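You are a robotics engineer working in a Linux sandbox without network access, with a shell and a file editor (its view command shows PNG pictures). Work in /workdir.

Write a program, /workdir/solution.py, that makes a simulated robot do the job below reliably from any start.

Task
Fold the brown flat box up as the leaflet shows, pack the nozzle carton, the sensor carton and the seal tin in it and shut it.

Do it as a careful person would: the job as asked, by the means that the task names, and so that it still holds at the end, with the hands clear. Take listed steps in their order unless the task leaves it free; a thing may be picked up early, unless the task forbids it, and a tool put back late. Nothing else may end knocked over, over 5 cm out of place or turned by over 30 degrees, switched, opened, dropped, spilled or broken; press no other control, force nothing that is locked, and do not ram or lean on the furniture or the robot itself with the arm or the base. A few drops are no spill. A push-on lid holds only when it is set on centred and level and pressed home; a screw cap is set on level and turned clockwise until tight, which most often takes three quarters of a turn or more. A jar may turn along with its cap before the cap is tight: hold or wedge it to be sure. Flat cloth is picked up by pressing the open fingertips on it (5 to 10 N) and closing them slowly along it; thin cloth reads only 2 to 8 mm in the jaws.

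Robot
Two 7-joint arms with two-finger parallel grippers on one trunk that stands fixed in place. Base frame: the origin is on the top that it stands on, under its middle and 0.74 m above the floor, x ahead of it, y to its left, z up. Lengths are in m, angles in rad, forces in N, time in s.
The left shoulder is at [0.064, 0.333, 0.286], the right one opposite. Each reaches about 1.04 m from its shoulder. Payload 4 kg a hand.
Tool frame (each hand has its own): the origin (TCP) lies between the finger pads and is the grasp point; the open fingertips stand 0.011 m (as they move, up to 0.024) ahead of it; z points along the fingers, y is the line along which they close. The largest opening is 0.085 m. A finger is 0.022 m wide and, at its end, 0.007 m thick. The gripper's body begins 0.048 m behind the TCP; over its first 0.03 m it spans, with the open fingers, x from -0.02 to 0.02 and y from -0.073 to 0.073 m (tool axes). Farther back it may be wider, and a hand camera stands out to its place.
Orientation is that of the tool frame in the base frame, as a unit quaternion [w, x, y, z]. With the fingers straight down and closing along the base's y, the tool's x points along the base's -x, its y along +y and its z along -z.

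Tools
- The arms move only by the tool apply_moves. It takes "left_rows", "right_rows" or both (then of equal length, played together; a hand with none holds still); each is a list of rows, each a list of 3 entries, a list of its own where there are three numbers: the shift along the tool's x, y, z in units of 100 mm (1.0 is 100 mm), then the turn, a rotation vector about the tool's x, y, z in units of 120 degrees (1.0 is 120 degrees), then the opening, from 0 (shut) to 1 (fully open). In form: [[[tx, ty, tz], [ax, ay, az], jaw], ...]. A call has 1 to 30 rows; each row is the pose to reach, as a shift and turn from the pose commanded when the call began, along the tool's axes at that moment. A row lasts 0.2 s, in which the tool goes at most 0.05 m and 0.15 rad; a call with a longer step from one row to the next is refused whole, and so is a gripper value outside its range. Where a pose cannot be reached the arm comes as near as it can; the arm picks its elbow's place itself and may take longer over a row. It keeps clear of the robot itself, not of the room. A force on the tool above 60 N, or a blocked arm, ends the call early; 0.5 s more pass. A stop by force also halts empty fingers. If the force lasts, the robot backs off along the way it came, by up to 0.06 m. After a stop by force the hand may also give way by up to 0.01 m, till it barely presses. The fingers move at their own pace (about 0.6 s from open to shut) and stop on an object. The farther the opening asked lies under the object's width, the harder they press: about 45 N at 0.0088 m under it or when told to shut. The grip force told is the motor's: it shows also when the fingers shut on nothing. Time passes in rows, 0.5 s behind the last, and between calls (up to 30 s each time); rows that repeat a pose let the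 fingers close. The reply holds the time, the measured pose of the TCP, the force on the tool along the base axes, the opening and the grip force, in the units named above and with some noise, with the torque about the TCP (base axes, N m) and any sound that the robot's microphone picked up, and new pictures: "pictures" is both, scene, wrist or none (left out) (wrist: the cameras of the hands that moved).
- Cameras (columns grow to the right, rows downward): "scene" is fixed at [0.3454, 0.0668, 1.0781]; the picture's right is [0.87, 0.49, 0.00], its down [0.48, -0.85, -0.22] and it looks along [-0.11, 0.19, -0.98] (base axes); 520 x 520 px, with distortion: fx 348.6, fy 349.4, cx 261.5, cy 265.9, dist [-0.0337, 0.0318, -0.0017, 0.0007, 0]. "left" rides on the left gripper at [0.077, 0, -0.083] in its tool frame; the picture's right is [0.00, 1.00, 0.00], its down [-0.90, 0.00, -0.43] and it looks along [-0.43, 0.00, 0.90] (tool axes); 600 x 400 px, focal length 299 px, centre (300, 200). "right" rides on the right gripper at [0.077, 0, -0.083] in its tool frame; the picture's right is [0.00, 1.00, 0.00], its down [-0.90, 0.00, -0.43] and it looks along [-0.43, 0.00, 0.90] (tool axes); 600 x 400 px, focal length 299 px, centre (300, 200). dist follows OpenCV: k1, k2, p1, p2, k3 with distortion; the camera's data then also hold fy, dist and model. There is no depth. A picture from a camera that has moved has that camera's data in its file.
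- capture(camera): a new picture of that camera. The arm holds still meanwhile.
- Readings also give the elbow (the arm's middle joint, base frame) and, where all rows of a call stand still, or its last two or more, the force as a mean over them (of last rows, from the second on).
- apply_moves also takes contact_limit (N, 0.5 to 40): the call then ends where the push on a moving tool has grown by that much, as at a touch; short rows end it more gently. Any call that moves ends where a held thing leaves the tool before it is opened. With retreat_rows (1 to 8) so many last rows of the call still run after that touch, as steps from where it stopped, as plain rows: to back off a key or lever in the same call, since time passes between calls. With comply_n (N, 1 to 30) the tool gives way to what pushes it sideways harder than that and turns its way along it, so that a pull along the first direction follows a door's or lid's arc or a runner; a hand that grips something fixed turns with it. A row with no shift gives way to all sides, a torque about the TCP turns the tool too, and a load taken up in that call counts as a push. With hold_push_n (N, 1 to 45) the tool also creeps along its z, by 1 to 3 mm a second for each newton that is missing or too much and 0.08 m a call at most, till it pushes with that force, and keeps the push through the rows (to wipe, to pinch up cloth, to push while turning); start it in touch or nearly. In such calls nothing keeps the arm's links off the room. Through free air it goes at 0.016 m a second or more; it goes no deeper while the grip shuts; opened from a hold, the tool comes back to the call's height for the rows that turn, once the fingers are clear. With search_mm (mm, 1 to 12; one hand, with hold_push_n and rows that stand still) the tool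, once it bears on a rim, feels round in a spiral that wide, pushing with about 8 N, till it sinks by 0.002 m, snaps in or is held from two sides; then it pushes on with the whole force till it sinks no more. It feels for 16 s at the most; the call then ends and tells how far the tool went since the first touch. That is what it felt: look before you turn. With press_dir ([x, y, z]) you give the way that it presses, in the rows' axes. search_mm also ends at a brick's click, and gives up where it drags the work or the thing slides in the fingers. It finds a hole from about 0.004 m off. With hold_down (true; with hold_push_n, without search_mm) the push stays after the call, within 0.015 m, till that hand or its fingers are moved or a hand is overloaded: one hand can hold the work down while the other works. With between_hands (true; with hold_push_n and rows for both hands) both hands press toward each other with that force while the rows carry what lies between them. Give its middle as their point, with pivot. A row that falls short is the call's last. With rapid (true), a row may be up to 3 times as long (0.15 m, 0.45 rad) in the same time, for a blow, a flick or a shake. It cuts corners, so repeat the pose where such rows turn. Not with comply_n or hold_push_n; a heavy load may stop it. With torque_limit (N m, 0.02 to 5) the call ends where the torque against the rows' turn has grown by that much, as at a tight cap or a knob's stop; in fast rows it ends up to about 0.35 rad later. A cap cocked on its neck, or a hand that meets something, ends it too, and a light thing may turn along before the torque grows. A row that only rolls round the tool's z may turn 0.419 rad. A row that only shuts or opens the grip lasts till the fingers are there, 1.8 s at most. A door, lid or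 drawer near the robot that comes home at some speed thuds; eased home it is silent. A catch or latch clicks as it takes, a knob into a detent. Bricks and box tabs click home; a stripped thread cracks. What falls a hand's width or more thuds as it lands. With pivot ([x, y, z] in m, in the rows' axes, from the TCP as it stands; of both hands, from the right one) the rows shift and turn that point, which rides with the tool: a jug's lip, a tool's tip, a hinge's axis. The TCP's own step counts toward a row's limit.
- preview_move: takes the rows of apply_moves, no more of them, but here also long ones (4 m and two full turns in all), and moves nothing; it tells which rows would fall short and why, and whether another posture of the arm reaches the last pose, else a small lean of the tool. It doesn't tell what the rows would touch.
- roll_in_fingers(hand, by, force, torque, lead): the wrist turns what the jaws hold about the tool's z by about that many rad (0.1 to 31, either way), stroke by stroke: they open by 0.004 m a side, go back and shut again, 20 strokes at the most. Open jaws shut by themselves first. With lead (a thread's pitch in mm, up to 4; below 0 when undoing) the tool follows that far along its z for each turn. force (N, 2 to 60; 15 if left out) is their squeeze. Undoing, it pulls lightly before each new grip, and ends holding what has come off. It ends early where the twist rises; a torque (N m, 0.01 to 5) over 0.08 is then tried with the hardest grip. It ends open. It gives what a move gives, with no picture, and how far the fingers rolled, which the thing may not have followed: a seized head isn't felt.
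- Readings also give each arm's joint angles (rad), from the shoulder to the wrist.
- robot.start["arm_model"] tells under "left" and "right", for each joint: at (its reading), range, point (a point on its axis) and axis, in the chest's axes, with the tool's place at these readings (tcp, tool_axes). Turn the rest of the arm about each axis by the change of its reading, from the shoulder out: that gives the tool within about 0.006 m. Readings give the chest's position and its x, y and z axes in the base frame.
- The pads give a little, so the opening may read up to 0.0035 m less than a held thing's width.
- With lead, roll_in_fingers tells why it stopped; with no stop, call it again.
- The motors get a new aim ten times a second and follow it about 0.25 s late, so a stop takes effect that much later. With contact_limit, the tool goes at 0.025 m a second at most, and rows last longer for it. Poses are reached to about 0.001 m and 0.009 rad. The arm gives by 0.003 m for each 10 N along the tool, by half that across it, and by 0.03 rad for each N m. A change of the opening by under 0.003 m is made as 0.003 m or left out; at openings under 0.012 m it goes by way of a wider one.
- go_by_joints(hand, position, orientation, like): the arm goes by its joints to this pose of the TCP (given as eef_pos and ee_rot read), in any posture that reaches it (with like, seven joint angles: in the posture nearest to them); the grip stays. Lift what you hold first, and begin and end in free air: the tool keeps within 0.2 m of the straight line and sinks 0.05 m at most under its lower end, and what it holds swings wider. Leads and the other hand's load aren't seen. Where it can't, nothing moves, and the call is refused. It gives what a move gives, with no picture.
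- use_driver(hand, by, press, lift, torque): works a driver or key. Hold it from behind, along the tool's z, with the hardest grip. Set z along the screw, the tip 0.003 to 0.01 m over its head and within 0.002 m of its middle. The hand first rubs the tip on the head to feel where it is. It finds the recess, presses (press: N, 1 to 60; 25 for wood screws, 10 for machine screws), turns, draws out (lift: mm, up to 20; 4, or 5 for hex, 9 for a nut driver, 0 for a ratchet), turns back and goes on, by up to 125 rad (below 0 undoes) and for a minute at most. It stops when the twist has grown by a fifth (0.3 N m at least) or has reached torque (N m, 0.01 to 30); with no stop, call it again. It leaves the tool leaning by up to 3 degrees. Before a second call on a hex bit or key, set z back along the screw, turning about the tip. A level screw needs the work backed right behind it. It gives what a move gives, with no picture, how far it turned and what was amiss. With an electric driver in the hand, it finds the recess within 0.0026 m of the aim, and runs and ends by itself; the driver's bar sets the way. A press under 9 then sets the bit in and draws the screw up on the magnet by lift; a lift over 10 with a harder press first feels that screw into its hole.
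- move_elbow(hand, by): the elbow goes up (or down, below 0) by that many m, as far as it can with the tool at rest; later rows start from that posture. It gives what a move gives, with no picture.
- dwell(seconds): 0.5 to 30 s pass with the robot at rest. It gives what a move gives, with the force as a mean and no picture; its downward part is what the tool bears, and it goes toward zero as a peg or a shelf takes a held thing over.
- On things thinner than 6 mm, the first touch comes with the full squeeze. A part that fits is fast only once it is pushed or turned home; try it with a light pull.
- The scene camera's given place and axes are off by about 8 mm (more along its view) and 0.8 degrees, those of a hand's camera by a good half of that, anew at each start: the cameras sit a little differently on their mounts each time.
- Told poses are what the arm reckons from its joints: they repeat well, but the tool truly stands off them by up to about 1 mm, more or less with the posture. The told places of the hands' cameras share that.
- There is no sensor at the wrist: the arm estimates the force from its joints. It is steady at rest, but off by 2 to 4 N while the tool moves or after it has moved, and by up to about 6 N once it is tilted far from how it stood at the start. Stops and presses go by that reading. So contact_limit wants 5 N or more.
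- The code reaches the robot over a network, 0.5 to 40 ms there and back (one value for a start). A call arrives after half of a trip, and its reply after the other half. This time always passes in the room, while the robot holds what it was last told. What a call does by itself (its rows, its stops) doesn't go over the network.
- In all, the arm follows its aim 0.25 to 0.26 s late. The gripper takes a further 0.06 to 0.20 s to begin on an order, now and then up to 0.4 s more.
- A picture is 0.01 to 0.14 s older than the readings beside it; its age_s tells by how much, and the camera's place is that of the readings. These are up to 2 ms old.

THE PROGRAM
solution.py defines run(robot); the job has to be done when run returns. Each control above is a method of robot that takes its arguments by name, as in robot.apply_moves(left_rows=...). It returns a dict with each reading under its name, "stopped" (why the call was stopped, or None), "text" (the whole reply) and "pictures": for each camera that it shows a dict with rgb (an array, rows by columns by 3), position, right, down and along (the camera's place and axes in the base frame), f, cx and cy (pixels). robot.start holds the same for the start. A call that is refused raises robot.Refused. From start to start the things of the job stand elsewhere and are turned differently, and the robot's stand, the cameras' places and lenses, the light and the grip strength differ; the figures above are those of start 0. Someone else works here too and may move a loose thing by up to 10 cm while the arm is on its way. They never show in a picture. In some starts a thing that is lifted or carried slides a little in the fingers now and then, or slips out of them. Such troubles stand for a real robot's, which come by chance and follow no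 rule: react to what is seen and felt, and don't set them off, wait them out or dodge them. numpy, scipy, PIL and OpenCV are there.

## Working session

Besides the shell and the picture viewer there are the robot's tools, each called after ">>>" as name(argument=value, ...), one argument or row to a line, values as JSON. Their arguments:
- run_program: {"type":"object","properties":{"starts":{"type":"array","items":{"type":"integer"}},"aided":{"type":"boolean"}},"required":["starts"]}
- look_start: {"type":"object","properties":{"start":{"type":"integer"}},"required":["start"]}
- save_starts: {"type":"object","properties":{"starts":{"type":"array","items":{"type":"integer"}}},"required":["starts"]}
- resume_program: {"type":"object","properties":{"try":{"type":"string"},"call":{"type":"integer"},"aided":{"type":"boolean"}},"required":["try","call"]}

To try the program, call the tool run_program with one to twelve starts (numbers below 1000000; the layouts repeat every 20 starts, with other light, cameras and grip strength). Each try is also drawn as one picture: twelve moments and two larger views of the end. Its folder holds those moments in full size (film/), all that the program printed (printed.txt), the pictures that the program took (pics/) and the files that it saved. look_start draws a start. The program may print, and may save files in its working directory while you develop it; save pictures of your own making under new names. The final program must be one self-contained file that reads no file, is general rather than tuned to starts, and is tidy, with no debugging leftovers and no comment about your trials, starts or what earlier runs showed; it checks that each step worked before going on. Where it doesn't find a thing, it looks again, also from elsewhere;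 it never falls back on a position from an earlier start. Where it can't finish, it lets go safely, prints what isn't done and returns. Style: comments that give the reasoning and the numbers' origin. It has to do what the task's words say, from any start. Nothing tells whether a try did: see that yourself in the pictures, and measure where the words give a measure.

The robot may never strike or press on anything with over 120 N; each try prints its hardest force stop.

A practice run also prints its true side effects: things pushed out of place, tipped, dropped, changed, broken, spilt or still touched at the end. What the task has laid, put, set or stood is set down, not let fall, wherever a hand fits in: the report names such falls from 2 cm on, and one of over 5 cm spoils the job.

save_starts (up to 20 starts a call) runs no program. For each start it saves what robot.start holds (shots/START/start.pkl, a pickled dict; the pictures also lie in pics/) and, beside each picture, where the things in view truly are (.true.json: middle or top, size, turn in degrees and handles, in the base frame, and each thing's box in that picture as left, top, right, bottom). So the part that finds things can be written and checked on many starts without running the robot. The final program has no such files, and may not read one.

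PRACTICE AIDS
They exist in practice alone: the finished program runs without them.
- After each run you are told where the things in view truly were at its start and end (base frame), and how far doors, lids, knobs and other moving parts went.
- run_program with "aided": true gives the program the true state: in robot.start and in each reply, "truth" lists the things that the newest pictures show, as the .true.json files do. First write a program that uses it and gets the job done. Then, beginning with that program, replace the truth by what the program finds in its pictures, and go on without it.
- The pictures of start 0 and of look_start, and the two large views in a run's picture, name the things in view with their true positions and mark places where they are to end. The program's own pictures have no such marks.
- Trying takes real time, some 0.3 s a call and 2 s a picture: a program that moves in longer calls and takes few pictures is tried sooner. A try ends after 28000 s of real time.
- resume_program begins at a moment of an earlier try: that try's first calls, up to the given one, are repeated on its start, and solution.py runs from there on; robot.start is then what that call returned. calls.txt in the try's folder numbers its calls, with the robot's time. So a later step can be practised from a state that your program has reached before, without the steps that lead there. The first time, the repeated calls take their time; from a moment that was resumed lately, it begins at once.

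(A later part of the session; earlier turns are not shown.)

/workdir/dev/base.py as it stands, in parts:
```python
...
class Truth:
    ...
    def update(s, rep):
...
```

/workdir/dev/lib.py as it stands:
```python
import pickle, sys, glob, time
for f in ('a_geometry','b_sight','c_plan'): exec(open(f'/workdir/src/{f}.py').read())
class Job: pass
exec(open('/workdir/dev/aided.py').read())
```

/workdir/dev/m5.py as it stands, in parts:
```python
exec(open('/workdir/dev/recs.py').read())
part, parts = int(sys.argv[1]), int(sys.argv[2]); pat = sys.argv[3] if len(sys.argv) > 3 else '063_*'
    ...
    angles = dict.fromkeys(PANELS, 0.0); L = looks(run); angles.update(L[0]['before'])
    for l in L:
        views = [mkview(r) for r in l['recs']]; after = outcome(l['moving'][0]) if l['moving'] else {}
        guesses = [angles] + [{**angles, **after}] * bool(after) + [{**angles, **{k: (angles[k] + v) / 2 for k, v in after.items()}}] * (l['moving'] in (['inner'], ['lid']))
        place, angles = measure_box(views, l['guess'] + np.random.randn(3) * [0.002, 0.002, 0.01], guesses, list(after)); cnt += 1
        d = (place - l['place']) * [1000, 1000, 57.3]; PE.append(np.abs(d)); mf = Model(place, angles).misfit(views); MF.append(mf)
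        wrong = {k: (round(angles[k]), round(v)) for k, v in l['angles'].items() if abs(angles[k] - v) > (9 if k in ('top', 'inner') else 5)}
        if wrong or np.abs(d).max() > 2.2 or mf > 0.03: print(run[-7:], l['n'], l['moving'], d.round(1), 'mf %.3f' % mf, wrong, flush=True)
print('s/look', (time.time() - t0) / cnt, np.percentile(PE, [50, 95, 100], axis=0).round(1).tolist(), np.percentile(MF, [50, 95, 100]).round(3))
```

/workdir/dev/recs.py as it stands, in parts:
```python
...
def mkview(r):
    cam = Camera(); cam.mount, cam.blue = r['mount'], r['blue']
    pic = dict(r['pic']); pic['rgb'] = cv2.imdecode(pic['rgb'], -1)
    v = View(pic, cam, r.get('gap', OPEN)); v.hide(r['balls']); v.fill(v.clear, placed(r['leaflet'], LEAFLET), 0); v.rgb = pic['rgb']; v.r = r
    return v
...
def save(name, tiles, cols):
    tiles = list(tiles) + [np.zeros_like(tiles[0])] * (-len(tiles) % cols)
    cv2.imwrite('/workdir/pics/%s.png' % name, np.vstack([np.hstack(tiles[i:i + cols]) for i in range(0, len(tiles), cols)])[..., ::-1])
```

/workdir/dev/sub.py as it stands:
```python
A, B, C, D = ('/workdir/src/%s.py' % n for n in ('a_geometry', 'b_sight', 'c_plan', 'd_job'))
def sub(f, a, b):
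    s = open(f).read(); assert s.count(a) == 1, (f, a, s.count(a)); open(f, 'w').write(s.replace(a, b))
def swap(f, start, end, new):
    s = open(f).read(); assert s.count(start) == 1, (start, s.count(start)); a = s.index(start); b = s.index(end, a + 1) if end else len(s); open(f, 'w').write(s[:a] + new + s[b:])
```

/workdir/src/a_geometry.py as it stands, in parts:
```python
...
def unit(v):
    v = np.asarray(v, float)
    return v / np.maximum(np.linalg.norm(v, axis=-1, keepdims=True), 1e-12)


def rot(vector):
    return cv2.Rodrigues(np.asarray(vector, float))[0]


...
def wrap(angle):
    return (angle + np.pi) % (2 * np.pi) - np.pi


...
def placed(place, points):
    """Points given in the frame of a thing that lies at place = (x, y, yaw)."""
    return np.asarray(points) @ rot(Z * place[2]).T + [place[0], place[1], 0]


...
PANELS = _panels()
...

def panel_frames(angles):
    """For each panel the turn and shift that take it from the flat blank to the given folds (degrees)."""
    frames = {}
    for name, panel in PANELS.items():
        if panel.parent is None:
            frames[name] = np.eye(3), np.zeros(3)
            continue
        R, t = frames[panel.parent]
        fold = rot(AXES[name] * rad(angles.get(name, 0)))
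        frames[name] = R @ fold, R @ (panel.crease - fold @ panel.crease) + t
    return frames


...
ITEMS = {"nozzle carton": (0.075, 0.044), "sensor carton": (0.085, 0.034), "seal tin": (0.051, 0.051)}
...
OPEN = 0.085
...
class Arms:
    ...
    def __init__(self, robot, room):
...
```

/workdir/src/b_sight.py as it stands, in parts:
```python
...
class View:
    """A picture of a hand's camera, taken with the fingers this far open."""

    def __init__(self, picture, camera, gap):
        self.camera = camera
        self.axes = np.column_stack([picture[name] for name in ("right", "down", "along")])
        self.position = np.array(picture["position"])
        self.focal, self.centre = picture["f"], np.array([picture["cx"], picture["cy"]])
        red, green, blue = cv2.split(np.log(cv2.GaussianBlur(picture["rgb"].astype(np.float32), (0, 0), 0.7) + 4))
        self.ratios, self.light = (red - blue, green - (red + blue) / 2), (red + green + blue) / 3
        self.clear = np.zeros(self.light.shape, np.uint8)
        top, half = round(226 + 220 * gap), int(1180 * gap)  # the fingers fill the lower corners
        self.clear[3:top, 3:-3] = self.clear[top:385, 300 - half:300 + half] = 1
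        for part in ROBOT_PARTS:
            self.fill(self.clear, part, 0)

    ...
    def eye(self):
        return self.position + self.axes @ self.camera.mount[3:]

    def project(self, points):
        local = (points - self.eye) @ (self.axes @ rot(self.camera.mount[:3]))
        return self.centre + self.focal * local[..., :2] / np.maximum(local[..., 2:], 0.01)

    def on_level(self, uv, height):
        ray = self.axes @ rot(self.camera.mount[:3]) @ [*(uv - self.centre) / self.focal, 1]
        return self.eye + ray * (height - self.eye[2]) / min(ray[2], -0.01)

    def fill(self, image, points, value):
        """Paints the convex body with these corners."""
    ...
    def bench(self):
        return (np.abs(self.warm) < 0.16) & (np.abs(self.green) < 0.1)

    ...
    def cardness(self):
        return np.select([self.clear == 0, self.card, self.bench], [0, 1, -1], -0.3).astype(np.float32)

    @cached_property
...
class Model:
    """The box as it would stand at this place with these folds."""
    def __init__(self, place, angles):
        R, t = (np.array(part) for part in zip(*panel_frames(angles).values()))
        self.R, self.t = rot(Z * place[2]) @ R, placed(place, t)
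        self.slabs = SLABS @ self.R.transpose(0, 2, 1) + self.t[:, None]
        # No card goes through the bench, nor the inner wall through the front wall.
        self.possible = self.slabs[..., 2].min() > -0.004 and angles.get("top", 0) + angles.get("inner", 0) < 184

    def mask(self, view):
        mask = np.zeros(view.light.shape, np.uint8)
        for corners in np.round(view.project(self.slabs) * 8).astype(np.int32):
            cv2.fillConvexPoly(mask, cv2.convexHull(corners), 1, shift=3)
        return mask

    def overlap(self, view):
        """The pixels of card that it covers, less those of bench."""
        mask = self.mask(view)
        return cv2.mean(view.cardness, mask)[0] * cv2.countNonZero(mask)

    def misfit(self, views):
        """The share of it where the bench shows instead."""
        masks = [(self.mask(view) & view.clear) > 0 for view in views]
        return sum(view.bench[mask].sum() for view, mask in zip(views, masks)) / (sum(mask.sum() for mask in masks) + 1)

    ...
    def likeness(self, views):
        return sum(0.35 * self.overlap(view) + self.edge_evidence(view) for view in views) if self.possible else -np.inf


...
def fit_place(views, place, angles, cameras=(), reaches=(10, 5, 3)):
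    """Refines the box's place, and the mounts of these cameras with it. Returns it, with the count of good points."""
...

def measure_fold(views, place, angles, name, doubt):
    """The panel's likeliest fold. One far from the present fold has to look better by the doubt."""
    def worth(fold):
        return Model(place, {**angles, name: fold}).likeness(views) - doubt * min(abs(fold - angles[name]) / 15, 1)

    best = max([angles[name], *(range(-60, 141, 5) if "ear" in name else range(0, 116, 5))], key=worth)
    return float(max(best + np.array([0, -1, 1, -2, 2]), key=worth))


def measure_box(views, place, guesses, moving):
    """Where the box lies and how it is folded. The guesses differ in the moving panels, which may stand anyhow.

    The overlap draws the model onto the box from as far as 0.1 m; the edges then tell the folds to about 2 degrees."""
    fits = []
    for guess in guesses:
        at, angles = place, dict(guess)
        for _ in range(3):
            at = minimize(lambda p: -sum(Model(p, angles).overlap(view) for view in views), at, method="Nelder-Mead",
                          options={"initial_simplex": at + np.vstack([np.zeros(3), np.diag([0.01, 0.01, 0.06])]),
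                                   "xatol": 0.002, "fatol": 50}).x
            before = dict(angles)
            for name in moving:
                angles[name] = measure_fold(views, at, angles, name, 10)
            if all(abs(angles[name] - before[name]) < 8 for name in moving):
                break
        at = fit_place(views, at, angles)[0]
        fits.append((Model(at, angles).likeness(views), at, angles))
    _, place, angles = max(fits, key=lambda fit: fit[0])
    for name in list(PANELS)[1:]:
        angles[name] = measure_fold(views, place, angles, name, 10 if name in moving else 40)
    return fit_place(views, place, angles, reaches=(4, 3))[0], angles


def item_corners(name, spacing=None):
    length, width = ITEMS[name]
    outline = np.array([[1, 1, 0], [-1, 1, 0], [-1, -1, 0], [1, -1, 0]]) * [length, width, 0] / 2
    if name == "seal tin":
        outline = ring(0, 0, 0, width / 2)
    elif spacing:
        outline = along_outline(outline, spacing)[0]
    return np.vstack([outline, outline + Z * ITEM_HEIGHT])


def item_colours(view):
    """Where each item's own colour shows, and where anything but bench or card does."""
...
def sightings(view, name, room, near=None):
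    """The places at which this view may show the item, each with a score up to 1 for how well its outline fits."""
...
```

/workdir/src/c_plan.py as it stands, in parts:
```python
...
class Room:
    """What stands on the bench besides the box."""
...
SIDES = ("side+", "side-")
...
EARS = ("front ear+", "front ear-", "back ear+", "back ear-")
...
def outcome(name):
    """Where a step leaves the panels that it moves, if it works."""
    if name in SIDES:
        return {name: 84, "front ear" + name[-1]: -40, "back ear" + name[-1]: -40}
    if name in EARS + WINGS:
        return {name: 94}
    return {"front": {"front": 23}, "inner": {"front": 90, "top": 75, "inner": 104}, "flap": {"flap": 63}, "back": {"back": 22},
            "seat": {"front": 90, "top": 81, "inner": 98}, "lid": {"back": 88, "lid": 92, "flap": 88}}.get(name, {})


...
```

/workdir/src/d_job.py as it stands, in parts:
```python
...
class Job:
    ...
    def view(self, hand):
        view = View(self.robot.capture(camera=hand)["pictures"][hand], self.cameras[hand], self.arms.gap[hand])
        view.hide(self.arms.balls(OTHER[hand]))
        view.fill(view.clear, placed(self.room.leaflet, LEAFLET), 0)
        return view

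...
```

View /workdir/pics/m6.png

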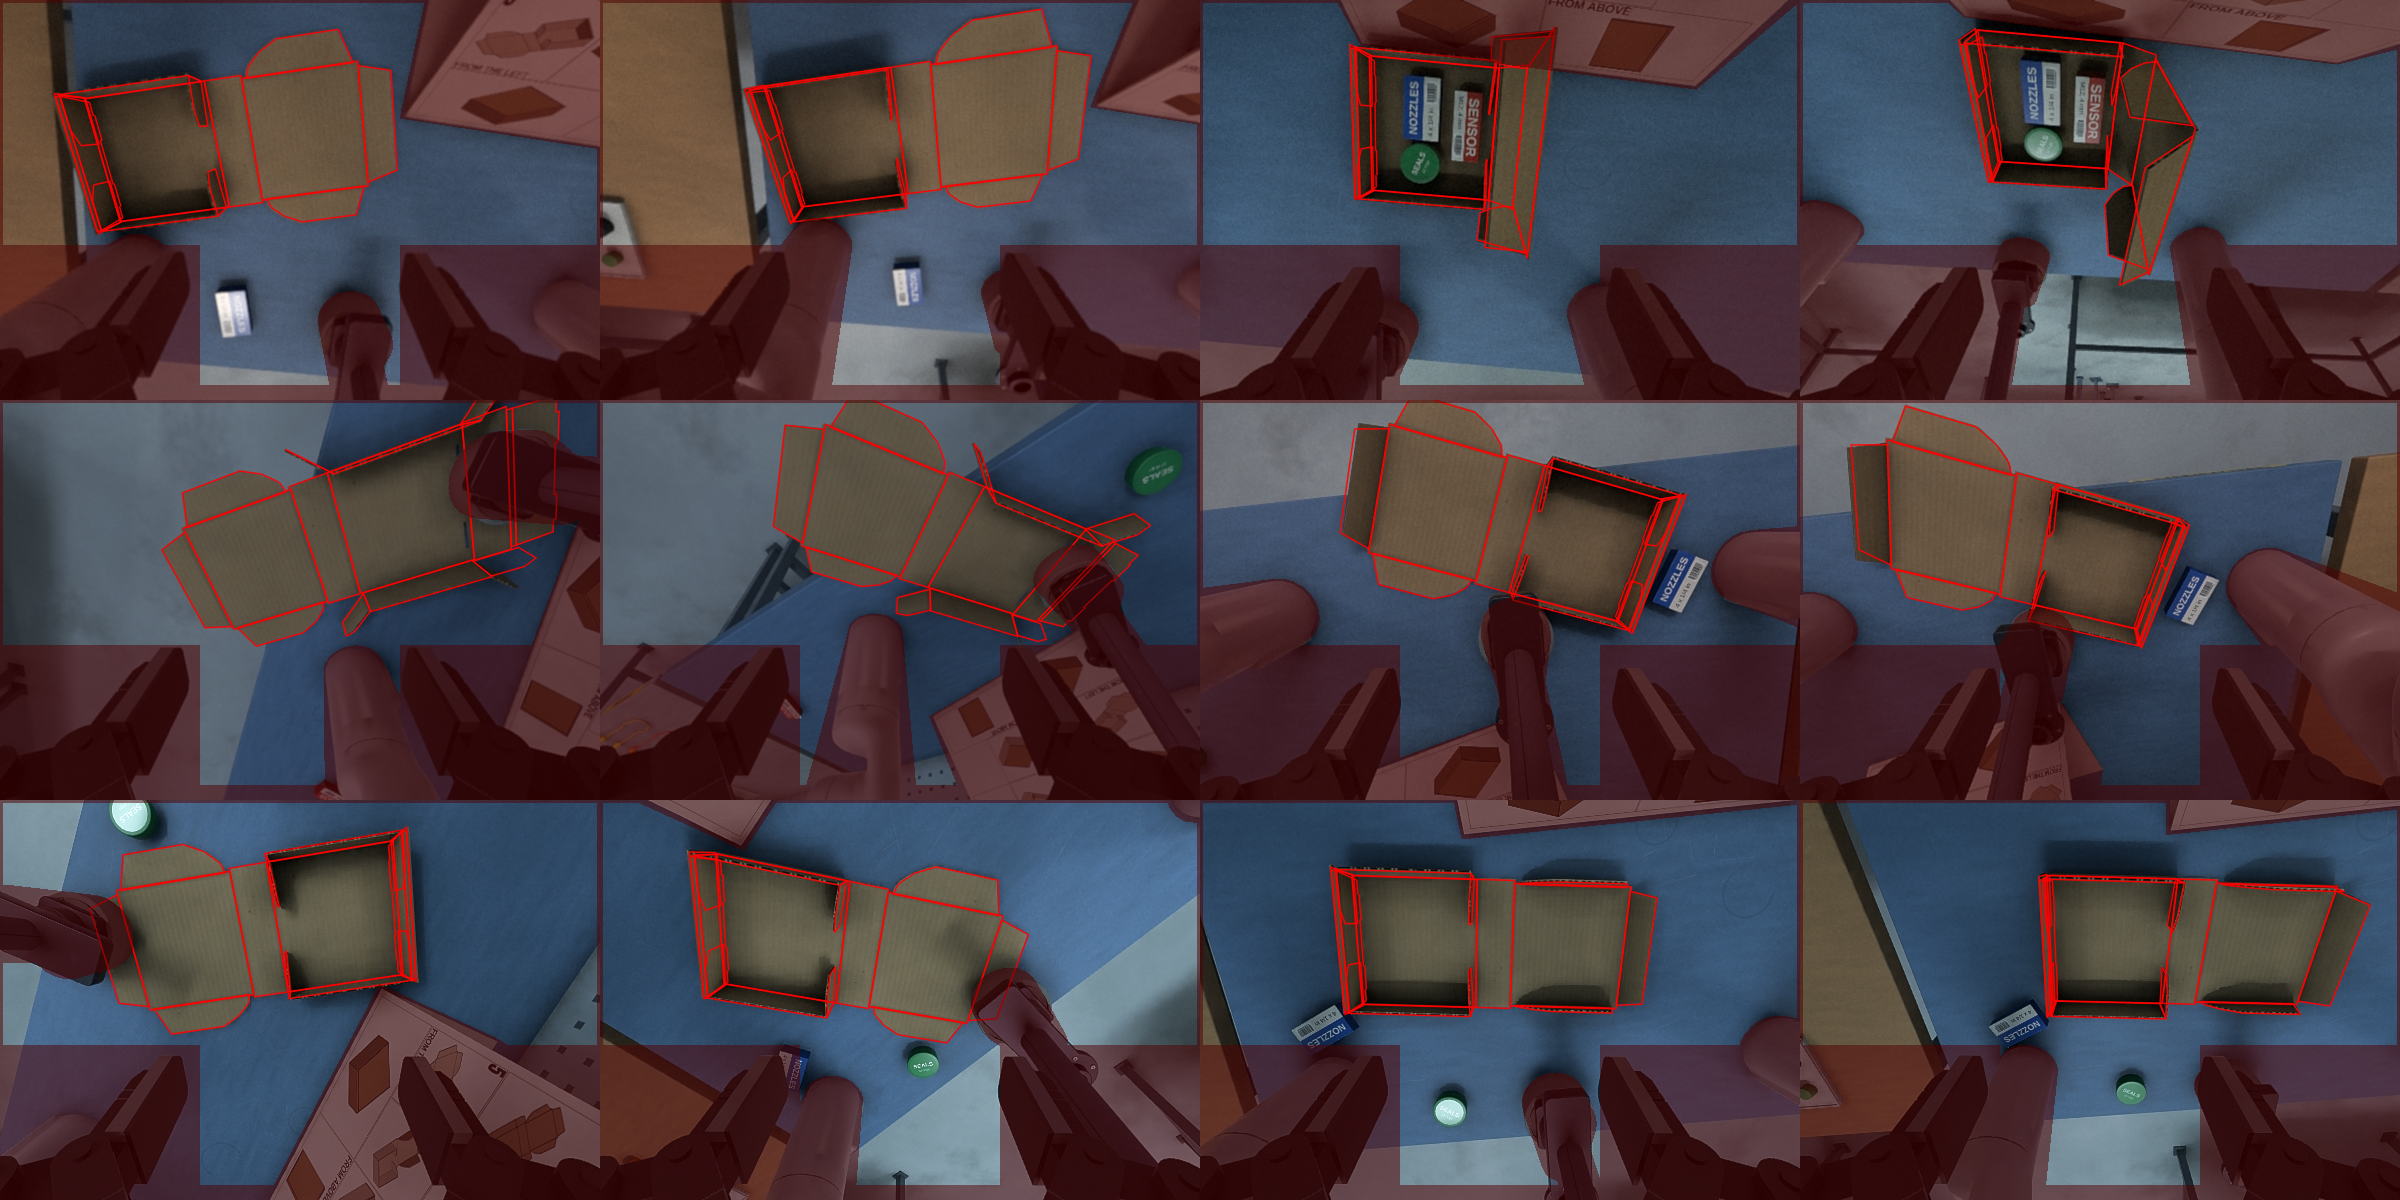

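```bash
cd /workdir; python3 - <<'EOF'
exec(open('/workdir/dev/sub.py').read())
swap(B, "def measure_fold(", "def item_corners(", '''def measure_fold(views, place, angles, name, doubt):
    """The panel's likeliest fold; another than the present one has to look better by the doubt."""
    def worth(fold):
        return Model(place, {**angles, name: fold}).likeness(views) - doubt * (fold != angles[name])

    low, high = (-60, 140) if "ear" in name else (0, 85) if name == "top" else (0, 115)
    best = max([angles[name], *range(low, high + 1, 5)], key=worth)
    return float(max(np.clip(best + np.array([0, -1, 1, -2, 2]), low, high), key=worth))


def measure_box(views, place, guesses, moving, loose):
    """Where the box lies and how it is folded. The moving panels may stand anyhow; the loose ones may have been knocked.

    The overlap draws the model onto the box from as far as 0.1 m; the edges then tell the folds to about 2 degrees."""
    fits = []
    for guess in guesses:
        at, angles = place, dict(guess)
        for _ in range(4):
            before = at, dict(angles)
            for name in moving:
                angles[name] = measure_fold(views, at, angles, name, 5)
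            at = minimize(lambda p: -sum(Model(p, angles).overlap(view) for view in views), at, method="Nelder-Mead",
                          options={"initial_simplex": at + np.vstack([np.zeros(3), np.diag([0.01, 0.01, 0.06])]),
                                   "xatol": 0.002, "fatol": 50}).x
            at = fit_place(views, at, angles)[0]
            if np.hypot(*(at - before[0])[:2]) < 0.002 and all(abs(angles[name] - before[1][name]) < 4 for name in moving):
                break
        fits.append((Model(at, angles).likeness(views), at, angles))
    _, place, angles = max(fits, key=lambda fit: fit[0])
    for name in loose:
        angles[name] = measure_fold(views, place, angles, name, 5 if name.startswith("side") and angles[name] > 60 else 100)
    return fit_place(views, place, angles, reaches=(4, 3))[0], angles


''')
sub(B, """    def on_level(self, uv, height):
        ray = self.axes @ rot(self.camera.mount[:3]) @ [*(uv - self.centre) / self.focal, 1]
        return self.eye + ray * (height - self.eye[2]) / min(ray[2], -0.01)
""", """    def on_level(self, uv, height):
        axes = self.axes @ rot(self.camera.mount[:3])
        rays = (uv - self.centre) / self.focal @ axes[:, :2].T + axes[:, 2]
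        return self.eye + rays * (height - self.eye[2]) / np.minimum(rays[..., 2:], -0.01)
""")
sub(B, """        return np.select([self.clear == 0, self.card, self.bench], [0, 1, -1], -0.3).astype(np.float32)
""", """        \"\"\"The tables on either side of the bench have the card's colour, so nothing counts there.\"\"\"
        y = self.on_level(np.indices(self.light.shape)[::-1].transpose(1, 2, 0), 0)[..., 1]
        beside = (y < self.room.bench[2]) | (y > self.room.bench[3])
        return np.select([(self.clear == 0) | beside, self.card, self.bench], [0, 1, -1], -0.3).astype(np.float32)
""")
sub(B, """    def __init__(self, picture, camera, gap):
        self.camera = camera
""", """    def __init__(self, picture, camera, gap, room):
        self.camera, self.room = camera, room
""")
sub(D, "self.cameras[hand], self.arms.gap[hand])", "self.cameras[hand], self.arms.gap[hand], self.room)")
s = open('/workdir/dev/recs.py').read()
s = s.replace("v = View(pic, cam, r.get('gap', OPEN));", "room = Room(); room.bench, room.leaflet, room.items = r['bench'], r['leaflet'], r['items']\n    v = View(pic, cam, r.get('gap', OPEN), room);")
open('/workdir/dev/recs.py', 'w').write(s)
s = open('/workdir/dev/m5.py').read()
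s = s.replace("guesses, list(after)); cnt += 1", "guesses, list(after), loose); cnt += 1\n        if l['moving'] == ['seat']: angles.update(after); angles.update(dict.fromkeys(EARS[:2], 90))")
s = s.replace("        guesses = [", "        loose = [n for n in PANELS if n != 'base' and n not in after and not (l['recs'][0]['seated'] and n not in ('back', 'lid', 'flap', 'wing+', 'wing-'))]\n        guesses = [")
s = s.replace("(9 if k in ('top', 'inner') else 5)}", "(15 if k in ('top', 'inner') else 5) and k in l['seen'] and not (k[:4] == 'wing' and max(v, angles[k]) < 25)}").replace("> 2.2 or", "> 2.9 or")
open('/workdir/dev/m5.py', 'w').write(s)
EOF
export OMP_NUM_THREADS=1; python3 dev/m5.py 0 2 > /tmp/a.txt 2>&1 & python3 dev/m5.py 1 2 > /tmp/b.txt 2>&1; wait; cat /tmp/a.txt /tmp/b.txt | cut -c1-200 | head -70
```

```text
start10 378 ['inner'] [2.9 0.6 0.4] mf 0.000 {'front ear+': (97, 90), 'front ear-': (95, 90)}
start10 388 ['seat'] [ 2.5 -6.4  0.5] mf 0.017 {'wing-': (44, 0)}
start10 656 ['back'] [ 1.7 -0.4  0.2] mf 0.005 {'side+': (95, 90)}
start10 680 ['lid'] [ 2.3 -0.1 -0.1] mf 0.001 {'flap': (45, 88), 'side+': (95, 89), 'back ear+': (81, 89)}
start12 324 ['inner'] [0.5 1.8 0.1] mf 0.007 {'front': (102, 90), 'top': (0, 75), 'inner': (0, 104), 'front ear+': (80, 90), 'front ear-': (81, 90)}
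start12 605 ['lid'] [-0.5  1.7 -0.3] mf 0.000 {'back': (94, 88), 'flap': (54, 87)}
_start3 341 ['inner'] [-0.1  0.6 -0.1] mf 0.001 {'top': (57, 74), 'front ear-': (95, 90)}
_start3 673 ['lid'] [-1.   5.1 -0.1] mf 0.032 {'back': (41, 48), 'lid': (46, 40)}
_start3 697 ['lid'] [-0.6 -0.9 -0.1] mf 0.000 {'flap': (57, 87), 'back ear-': (98, 91), 'wing-': (81, 95)}
_start5 483 ['inner'] [ 1.  -0.8  0. ] mf 0.002 {'front': (104, 90), 'top': (2, 75), 'inner': (0, 104), 'front ear+': (82, 90)}
_start5 820 ['lid'] [ 1.4 -2.1  0.3] mf 0.002 {'flap': (57, 88), 'wing-': (104, 94)}
_start7 409 ['inner'] [-1.   0.6  0.1] mf 0.004 {'front': (100, 90), 'top': (0, 75), 'inner': (0, 104), 'front ear+': (81, 90), 'front ear-': (82, 90)}
s/look 1.3399987425122941 [[0.6, 0.6, 0.1], [2.2, 2.0, 0.3], [2.9, 6.4, 0.5]] [0.002 0.008 0.032]
start11 496 ['inner'] [ 0.6  0.6 -0.1] mf 0.001 {'front': (103, 90), 'top': (1, 75), 'inner': (0, 104), 'front ear-': (97, 90)}
start17 340 ['inner'] [-0.   1.1 -0.1] mf 0.000 {'inner': (78, 104), 'front ear-': (95, 90)}
_start4 239 ['back ear+'] [-0.4  0.3 -0. ] mf 0.002 {'back ear+': (42, 29)}
_start8 161 ['side+'] [1.9 0.8 0.1] mf 0.003 {'side+': (18, 0)}
_start8 508 ['inner'] [ 2.6  0.3 -0.1] mf 0.000 {'top': (32, 75), 'front ear+': (96, 90), 'front ear-': (96, 90)}
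_start8 620 ['wing+'] [1.8 1.  0. ] mf 0.001 {'wing+': (26, 15)}
s/look 1.5583794538953664 [[1.1, 0.5, 0.1], [2.1, 1.4, 0.2], [2.6, 2.2, 0.3]] [0.001 0.003 0.004]
```

```bash
cd /workdir; python3 - <<'EOF'
exec(open('/workdir/dev/sub.py').read())
sub(B, """        # No card goes through the bench, nor the inner wall through the front wall.
        self.possible = self.slabs[..., 2].min() > -0.004 and angles.get("top", 0) + angles.get("inner", 0) < 184
""", """        # No card goes through the bench, and the front wall springs back unless the inner wall hooks it.
        self.possible = self.slabs[..., 2].min() > -0.004 and (angles.get("front", 0) <= 75 or rolled(angles))
""")
sub(B, """(0, 85) if name == "top" else (0, 115)""", """(0, 75) if name in ROLLED else (0, 115)""")
sub(B, """    return float(max(np.clip(best + np.array([0, -1, 1, -2, 2]), low, high), key=worth))""", """    return float(max(best + np.array([0, -1, 1, -2, 2]), key=worth))""")
sub(A, """

def panel_frames(angles):""", """ROLLED = {"front": 90, "top": 80, "inner": 99}  # the folds of the finished front wall


def rolled(angles):
    return ROLLED.items() <= angles.items()


def panel_frames(angles):""")
sub(C, """    return {"front": {"front": 23}, "inner": {"front": 90, "top": 75, "inner": 104}, "flap": {"flap": 63}, "back": {"back": 22},
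            "seat": {"front": 90, "top": 81, "inner": 98}, "lid": {"back": 88, "lid": 92, "flap": 88}}.get(name, {})""",
"""    return {"front": {"front": 23}, "inner": ROLLED, "seat": ROLLED, "flap": {"flap": 63}, "back": {"back": 22},
            "lid": {"back": 88, "lid": 92, "flap": 88}}.get(name, {})""")
s = open('/workdir/dev/m5.py').read()
s = s.replace("angles.update(after); angles.update(dict.fromkeys(EARS[:2], 90))", "angles.update(dict.fromkeys(EARS[:2] + SIDES, 90))")
s = s.replace("    for l in L:\n", "    for l in L:\n        if l['moving'] == ['seat']: print('   rolled?', rolled(angles), end='')\n")
s = s.replace("{k: (angles[k] + v) / 2 for k, v in after.items()}", "({'front': 50, 'top': 40, 'inner': 50} if 'top' in after else {'back': 48, 'lid': 42, 'flap': 55})").replace("(['inner'], ['lid'])", "(['inner'], ['seat'], ['lid'])")
open('/workdir/dev/m5.py', 'w').write(s)
EOF
cat > dev/m7.py <<'EOF'
exec(open('/workdir/dev/recs.py').read())
np.random.seed(0); E = []
for run in sorted(glob.glob('/workdir/runs/063_*')):
    R = pickle.load(open(run + '/records.pkl', 'rb')); e = []
    for r in R:
        if r['tag'] != 'confirm' or r['truth'][0] is None: continue
        v = mkview(r); tr = r['truth'][0].copy(); tr[2] = r['place'][2] + wrap(tr[2] - r['place'][2])
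        g = tr + np.random.randn(3) * [0.002, 0.002, 0.01]
        p, c = fit_place([v], g, r['angles']); d = (p - tr) * [1000, 1000, 57.3]; e.append(d); mf = Model(p, r['angles']).misfit([v])
        if np.abs(d).max() > 3.2 or c < 40 or mf > 0.02: print(run[-7:], r['n'], r['hand'], 'count', c, d.round(1), 'mf %.3f' % mf, 'area', (Model(p, r['angles']).mask(v) & v.clear).sum())
    e = np.array(e); print(run[-7:], len(e), 'mean', e.mean(0).round(1), 'sd', e.std(0).round(1))
EOF
export OMP_NUM_THREADS=1; (python3 dev/m5.py 0 2; python3 dev/m7.py) > /tmp/a.txt 2>&1 & python3 dev/m5.py 1 2 > /tmp/b.txt 2>&1; wait; cat /tmp/b.txt /tmp/a.txt | cut -c1-200 | head -90
```

```text
start11 496 ['inner'] [ 0.5 -0.3 -0.2] mf 0.000 {'front ear-': (97, 90)}
   rolled? Truestart17 340 ['inner'] [-0.   1.1 -0.1] mf 0.000 {'front ear-': (95, 90)}
   rolled? True_start4 239 ['back ear+'] [-0.4  0.3 -0. ] mf 0.002 {'back ear+': (42, 29)}
_start8 161 ['side+'] [1.9 0.8 0.1] mf 0.003 {'side+': (18, 0)}
_start8 508 ['inner'] [ 2.2  0.  -0.1] mf 0.001 {'front ear+': (80, 90), 'front ear-': (80, 90)}
   rolled? True_start8 620 ['wing+'] [1.7 1.1 0. ] mf 0.003 {'wing+': (27, 15)}
s/look 1.3674388986773196 [[1.3, 0.5, 0.1], [2.1, 1.4, 0.2], [2.3, 2.2, 0.3]] [0.002 0.003 0.004]
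start10 378 ['inner'] [ 2.9 -0.1  0.4] mf 0.000 {'front ear+': (97, 90), 'front ear-': (95, 90)}
   rolled? Truestart10 680 ['lid'] [ 1.5 -0.2 -0.2] mf 0.001 {'flap': (54, 88), 'back ear+': (81, 89), 'wing+': (104, 94)}
start12 324 ['inner'] [ 1.3  1.7 -0.1] mf 0.001 {'front ear+': (80, 90), 'front ear-': (80, 90)}
   rolled? Truestart12 605 ['lid'] [ 0.7  1.7 -0.2] mf 0.001 {'back': (93, 88), 'flap': (57, 87)}
_start3 341 ['inner'] [ 0.  -0.5 -0.1] mf 0.000 {'front ear-': (95, 90)}
   rolled? True_start3 673 ['lid'] [ 1.1  3.8 -0.2] mf 0.027 {}
_start3 697 ['lid'] [ 1.7 -0.7 -0. ] mf 0.001 {'flap': (65, 87), 'back ear-': (98, 91)}
_start5 483 ['inner'] [ 0.5 -0.5  0.2] mf 0.001 {'front ear+': (95, 90)}
   rolled? True_start5 820 ['lid'] [ 1.2 -2.   0.3] mf 0.002 {'flap': (57, 88), 'wing-': (104, 94)}
_start7 409 ['inner'] [-0.2  1.2  0.1] mf 0.001 {'front ear+': (82, 90), 'front ear-': (82, 90)}
   rolled? Trues/look 1.1724001901490348 [[0.6, 0.6, 0.1], [1.7, 2.0, 0.4], [2.9, 3.8, 0.5]] [0.002 0.009 0.027]
start10 40 mean [ 1.1  0.5 -0. ] sd [0.7 0.6 0.1]
start11 112 right count 28 [ 0.9  0.8 -0.2] mf 0.002 area 53355
start11 606 left count 101 [ 1.6  0.5 -0.1] mf 0.062 area 15853
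start11 48 mean [ 1.3  0.4 -0.1] sd [0.8 0.5 0.1]
start12 567 left count 63 [ 0.3 -2.1 -0.6] mf 0.023 area 13431
start12 34 mean [-0.1  1.3 -0. ] sd [0.6 1.2 0.2]
start17 38 mean [-0.4  0.7 -0. ] sd [0.7 0.7 0.1]
_start3 43 mean [ 0.4 -1.1 -0.1] sd [0.8 0.6 0.2]
_start4 16 mean [-0.  -0.3  0.1] sd [0.5 0.6 0.1]
_start5 169 right count 194 [-0.7 -0.7  0. ] mf 0.029 area 35168
_start5 192 right count 138 [ 0.2 -0.5  0.2] mf 0.020 area 31810
_start5 47 mean [ 0.2 -0.3  0. ] sd [0.5 0.5 0.1]
_start6 15 mean [-0.4  1.1  0. ] sd [0.5 0.5 0.1]
_start7 486 left count 171 [ 1.8  0.5 -0. ] mf 0.022 area 24875
_start7 507 left count 154 [ 1.4  0.7 -0.1] mf 0.032 area 24057
_start7 529 left count 102 [0.4 0.5 0. ] mf 0.035 area 20266
_start7 35 mean [-0.3  0.8 -0.1] sd [1.1 0.7 0.1]
_start8 44 mean [1.7 0.2 0. ] sd [0.4 0.5 0.1]
```

```bash
cd /workdir; grep -n "without" src/*.py; cat > dev/m8.py <<'EOF'
exec(open('/workdir/dev/recs.py').read())
mode = sys.argv[1]
for run in sorted(glob.glob('/workdir/runs/063_*')):
    R = pickle.load(open(run + '/records.pkl', 'rb')); out = []
    for r in R:
        if mode == 'packed' and 'moving' in r and r['moving'] != ['lid']: names = list(r['packed'])
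        elif mode == 'close' and r['tag'] == 'carry' and r['gap'] < 0.08: names = [n for n in ITEMS if abs(r['gap'] - ITEMS[n][1] - 0.02) < 0.002]
        else: continue
        for n in names:
            if n not in r['truth'][2]: out.append('%d %s unseen' % (r['n'], n[:4])); continue
            v = mkview(r); tr = r['truth'][2][n]; f = sightings(v, n, v.room, np.array([*tr[:2], 0]))
            if not f: out.append('%d %s NONE' % (r['n'], n[:4])); continue
            s, p = max(f, key=lambda a: a[0]); d = p - tr; d[2] = 0 if n == 'seal tin' else wrap(2 * d[2]) / 2
            a = unit(-v.axes[:2, 1]); e = [d[:2] @ a, d[:2] @ [-a[1], a[0]]]
            out.append('%s %.2f[%.0f %.0f %.0f]' % (n[:3], s, e[0] * 1000, e[1] * 1000, d[2] * 57.3))
    if out: print(run[-7:], ' '.join(out))
EOF
python3 dev/m8.py packed & python3 dev/m8.py close > /tmp/b.txt; wait; echo; cat /tmp/b.txt
```

```text
src/a_geometry.py:144:def card_points(angles, without=()):
src/a_geometry.py:146:    return np.vstack([RIMS[name] @ R.T + t for name, (R, t) in panel_frames(angles).items() if name not in without])
src/d_job.py:7:GOOD = 0.003  # a plan with this score is worth taking without moving the box first
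src/d_job.py:348:        """The best score for a step that is due, and something for each further one that can be done without moving on."""
start10 noz 0.70[0 -1 2] noz 0.70[0 -3 2] noz 0.69[0 -2 3] sen 0.81[-3 -2 -1] noz 0.67[-1 -4 3] sen 0.77[-1 -2 -1] noz 0.66[2 -1 3] sen 0.81[-3 -2 -1] sea 0.66[1 -2 0] noz 0.66[-2 -4 3] sen 0.73[-1 -2 -1] sea 0.71[0 -3 0] noz 0.66[0 -2 2] sen 0.80[-3 -2 -1] sea 0.71[2 -2 0] noz 0.68[-3 -3 2] sen 0.74[0 -3 -1] sea 0.74[1 -3 0]
start12 noz 0.72[0 4 1] noz 0.79[-6 3 1] noz 0.72[1 4 1] sen 0.80[-0 3 1] noz 0.78[-6 4 -2] sen 0.74[-6 3 1] noz 0.70[-0 4 -2] sen 0.79[-2 3 -1] sea 0.70[0 6 0] noz 0.76[-7 4 -2] sen 0.74[-6 2 2] sea 0.59[-9 3 0] noz 0.63[-0 5 1] sen 0.77[-3 4 2] sea 0.60[2 8 0] noz 0.62[5 5 -2] sen 0.75[-5 3 2] sea 0.52[-9 0 0] noz 0.62[9 2 1] sen 0.60[-4 2 4] sea 0.59[2 3 0] noz 0.68[-5 4 -2] sen 0.71[-6 3 1] sea 0.51[-10 10 0]
_start3 noz 0.70[0 0 2] noz 0.69[-2 -2 -1] noz 0.69[-0 0 3] sen 0.78[-1 0 0] noz 0.67[-3 -1 0] sen 0.77[-4 -2 0] noz 0.67[-0 1 -3] sen 0.77[-2 0 0] sea 0.70[-3 2 0] noz 0.62[-3 -2 0] sen 0.77[-4 -3 0] sea 0.58[-5 -0 0] noz 0.65[-1 1 0] sen 0.74[-3 0 0] sea 0.65[-5 0 0] noz 0.66[-1 5 0] sen 0.74[-0 2 0] sea 0.64[-4 3 0] noz 0.57[-1 1 3] sen 0.72[-3 -0 -3] sea 0.53[-5 2 0] noz 0.70[-4 1 0] sen 0.78[-3 1 0] sea 0.54[-7 3 0]
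_start5 noz 0.72[1 2 1] noz 0.75[-1 1 1] noz 0.71[1 3 2] sen 0.78[-1 2 1] noz 0.73[-0 2 -1] sen 0.77[-3 1 1] noz 0.70[0 2 2] sen 0.77[-1 2 1] sea 0.72[0 3 0] noz 0.71[-1 2 -1] sen 0.75[-2 1 -2] sea 0.68[-2 2 0] noz 0.69[-0 2 2] sen 0.77[-1 3 1] sea 0.73[0 3 0] noz 0.72[-2 2 2] sen 0.73[-3 1 1] sea 0.66[-5 1 0] noz 0.67[-2 1 1] sen 0.71[-3 -0 -3] sea 0.68[1 2 0] noz 0.70[-4 2 1] sen 0.80[-4 2 0] sea 0.62[-5 3 0]
```

```bash
cd /workdir; cat > dev/m9.py <<'EOF'
exec(open('/workdir/dev/recs.py').read())
tiles = []
for run in sorted(glob.glob('/workdir/runs/063_*')):
    R = pickle.load(open(run + '/records.pkl', 'rb')); out = []
    for i, r in enumerate(R):
        if r['tag'] != 'carry' or (i and R[i-1]['tag'] == 'carry'): continue
        v = mkview(r); aim = v.on_level(np.array([300, 200]), 0.01)
        c = [(np.hypot(*(p[:2] - aim[:2])), n) for n, p in r['truth'][2].items() if n not in r['packed']]
        if not c: continue
        n = min(c)[1]; tr = r['truth'][2][n]; f = sightings(v, n, v.room, np.array([*tr[:2], 0]))
        if not f: out.append('%d %s NONE' % (r['n'], n[:4])); continue
        s, p = max(f, key=lambda a: a[0]); d = p - tr; d[2] = 0 if n == 'seal tin' else wrap(2 * d[2]) / 2
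        a = unit(-v.axes[:2, 1]); e = [d[:2] @ a, d[:2] @ [-a[1], a[0]]]
        out.append('%s %.2f[%.0f %.0f %.0f]' % (n[:3], s, e[0] * 1000, e[1] * 1000, d[2] * 57.3))
        if np.hypot(*e) > 0.0035 and len(tiles) < 12:
            im = v.rgb.copy()
            for pl, col in ((tr, (255, 0, 0)), (p, (255, 255, 0))):
                uv = v.project(placed(pl, item_corners(n))); k = len(uv) // 2
                cv2.polylines(im, [np.round(uv[k:]).astype(np.int32)], True, col, 1)
            fo = item_colours(v)[1]; m = np.dstack([fo * 200, fo * 200, v.clear * 120]).astype(np.uint8)
            u = np.clip(uv.mean(0).astype(int), [100, 100], [500, 300]); tiles.append(np.hstack([x[u[1] - 100:u[1] + 100, u[0] - 100:u[0] + 100] for x in (im, m)]))
    if out: print(run[-7:], ' '.join(out))
save('m9', tiles, 4)
EOF
python3 dev/m9.py
```

```text
start10 sen 0.80[-4 -1 -1] sen 0.82[-3 -1 -3] noz 0.90[-4 -1 0] noz 0.89[-4 -0 0] sen 0.80[-3 1 -3] sea 0.92[-1 1 0]
start11 sea 0.93[-2 0 0] sea 0.93[-2 1 0]
start12 sea 0.91[-2 0 0] noz 0.89[-3 -0 0] sen 0.85[-4 1 2] sea 0.87[-2 1 0]
_start3 noz 0.76[-4 -0 -3] noz 0.78[-4 0 0] sen 0.89[-4 1 1] sea 0.88[-3 -1 0]
_start5 noz 0.89[-3 -2 1] sen 0.85[-4 -0 2] noz 0.76[-3 -2 0] sen 0.86[-5 -0 0] sea 0.89[-2 -1 0]
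_start7 noz 0.72[-4 -2 1] noz 0.79[-3 -0 1] noz 0.82[-2 -1 -1] noz 0.81[-2 -1 0] noz 0.81[-2 -0 0] noz 0.82[-3 -0 0] noz 0.82[-2 -1 0] noz 0.81[-3 -0 0]
```

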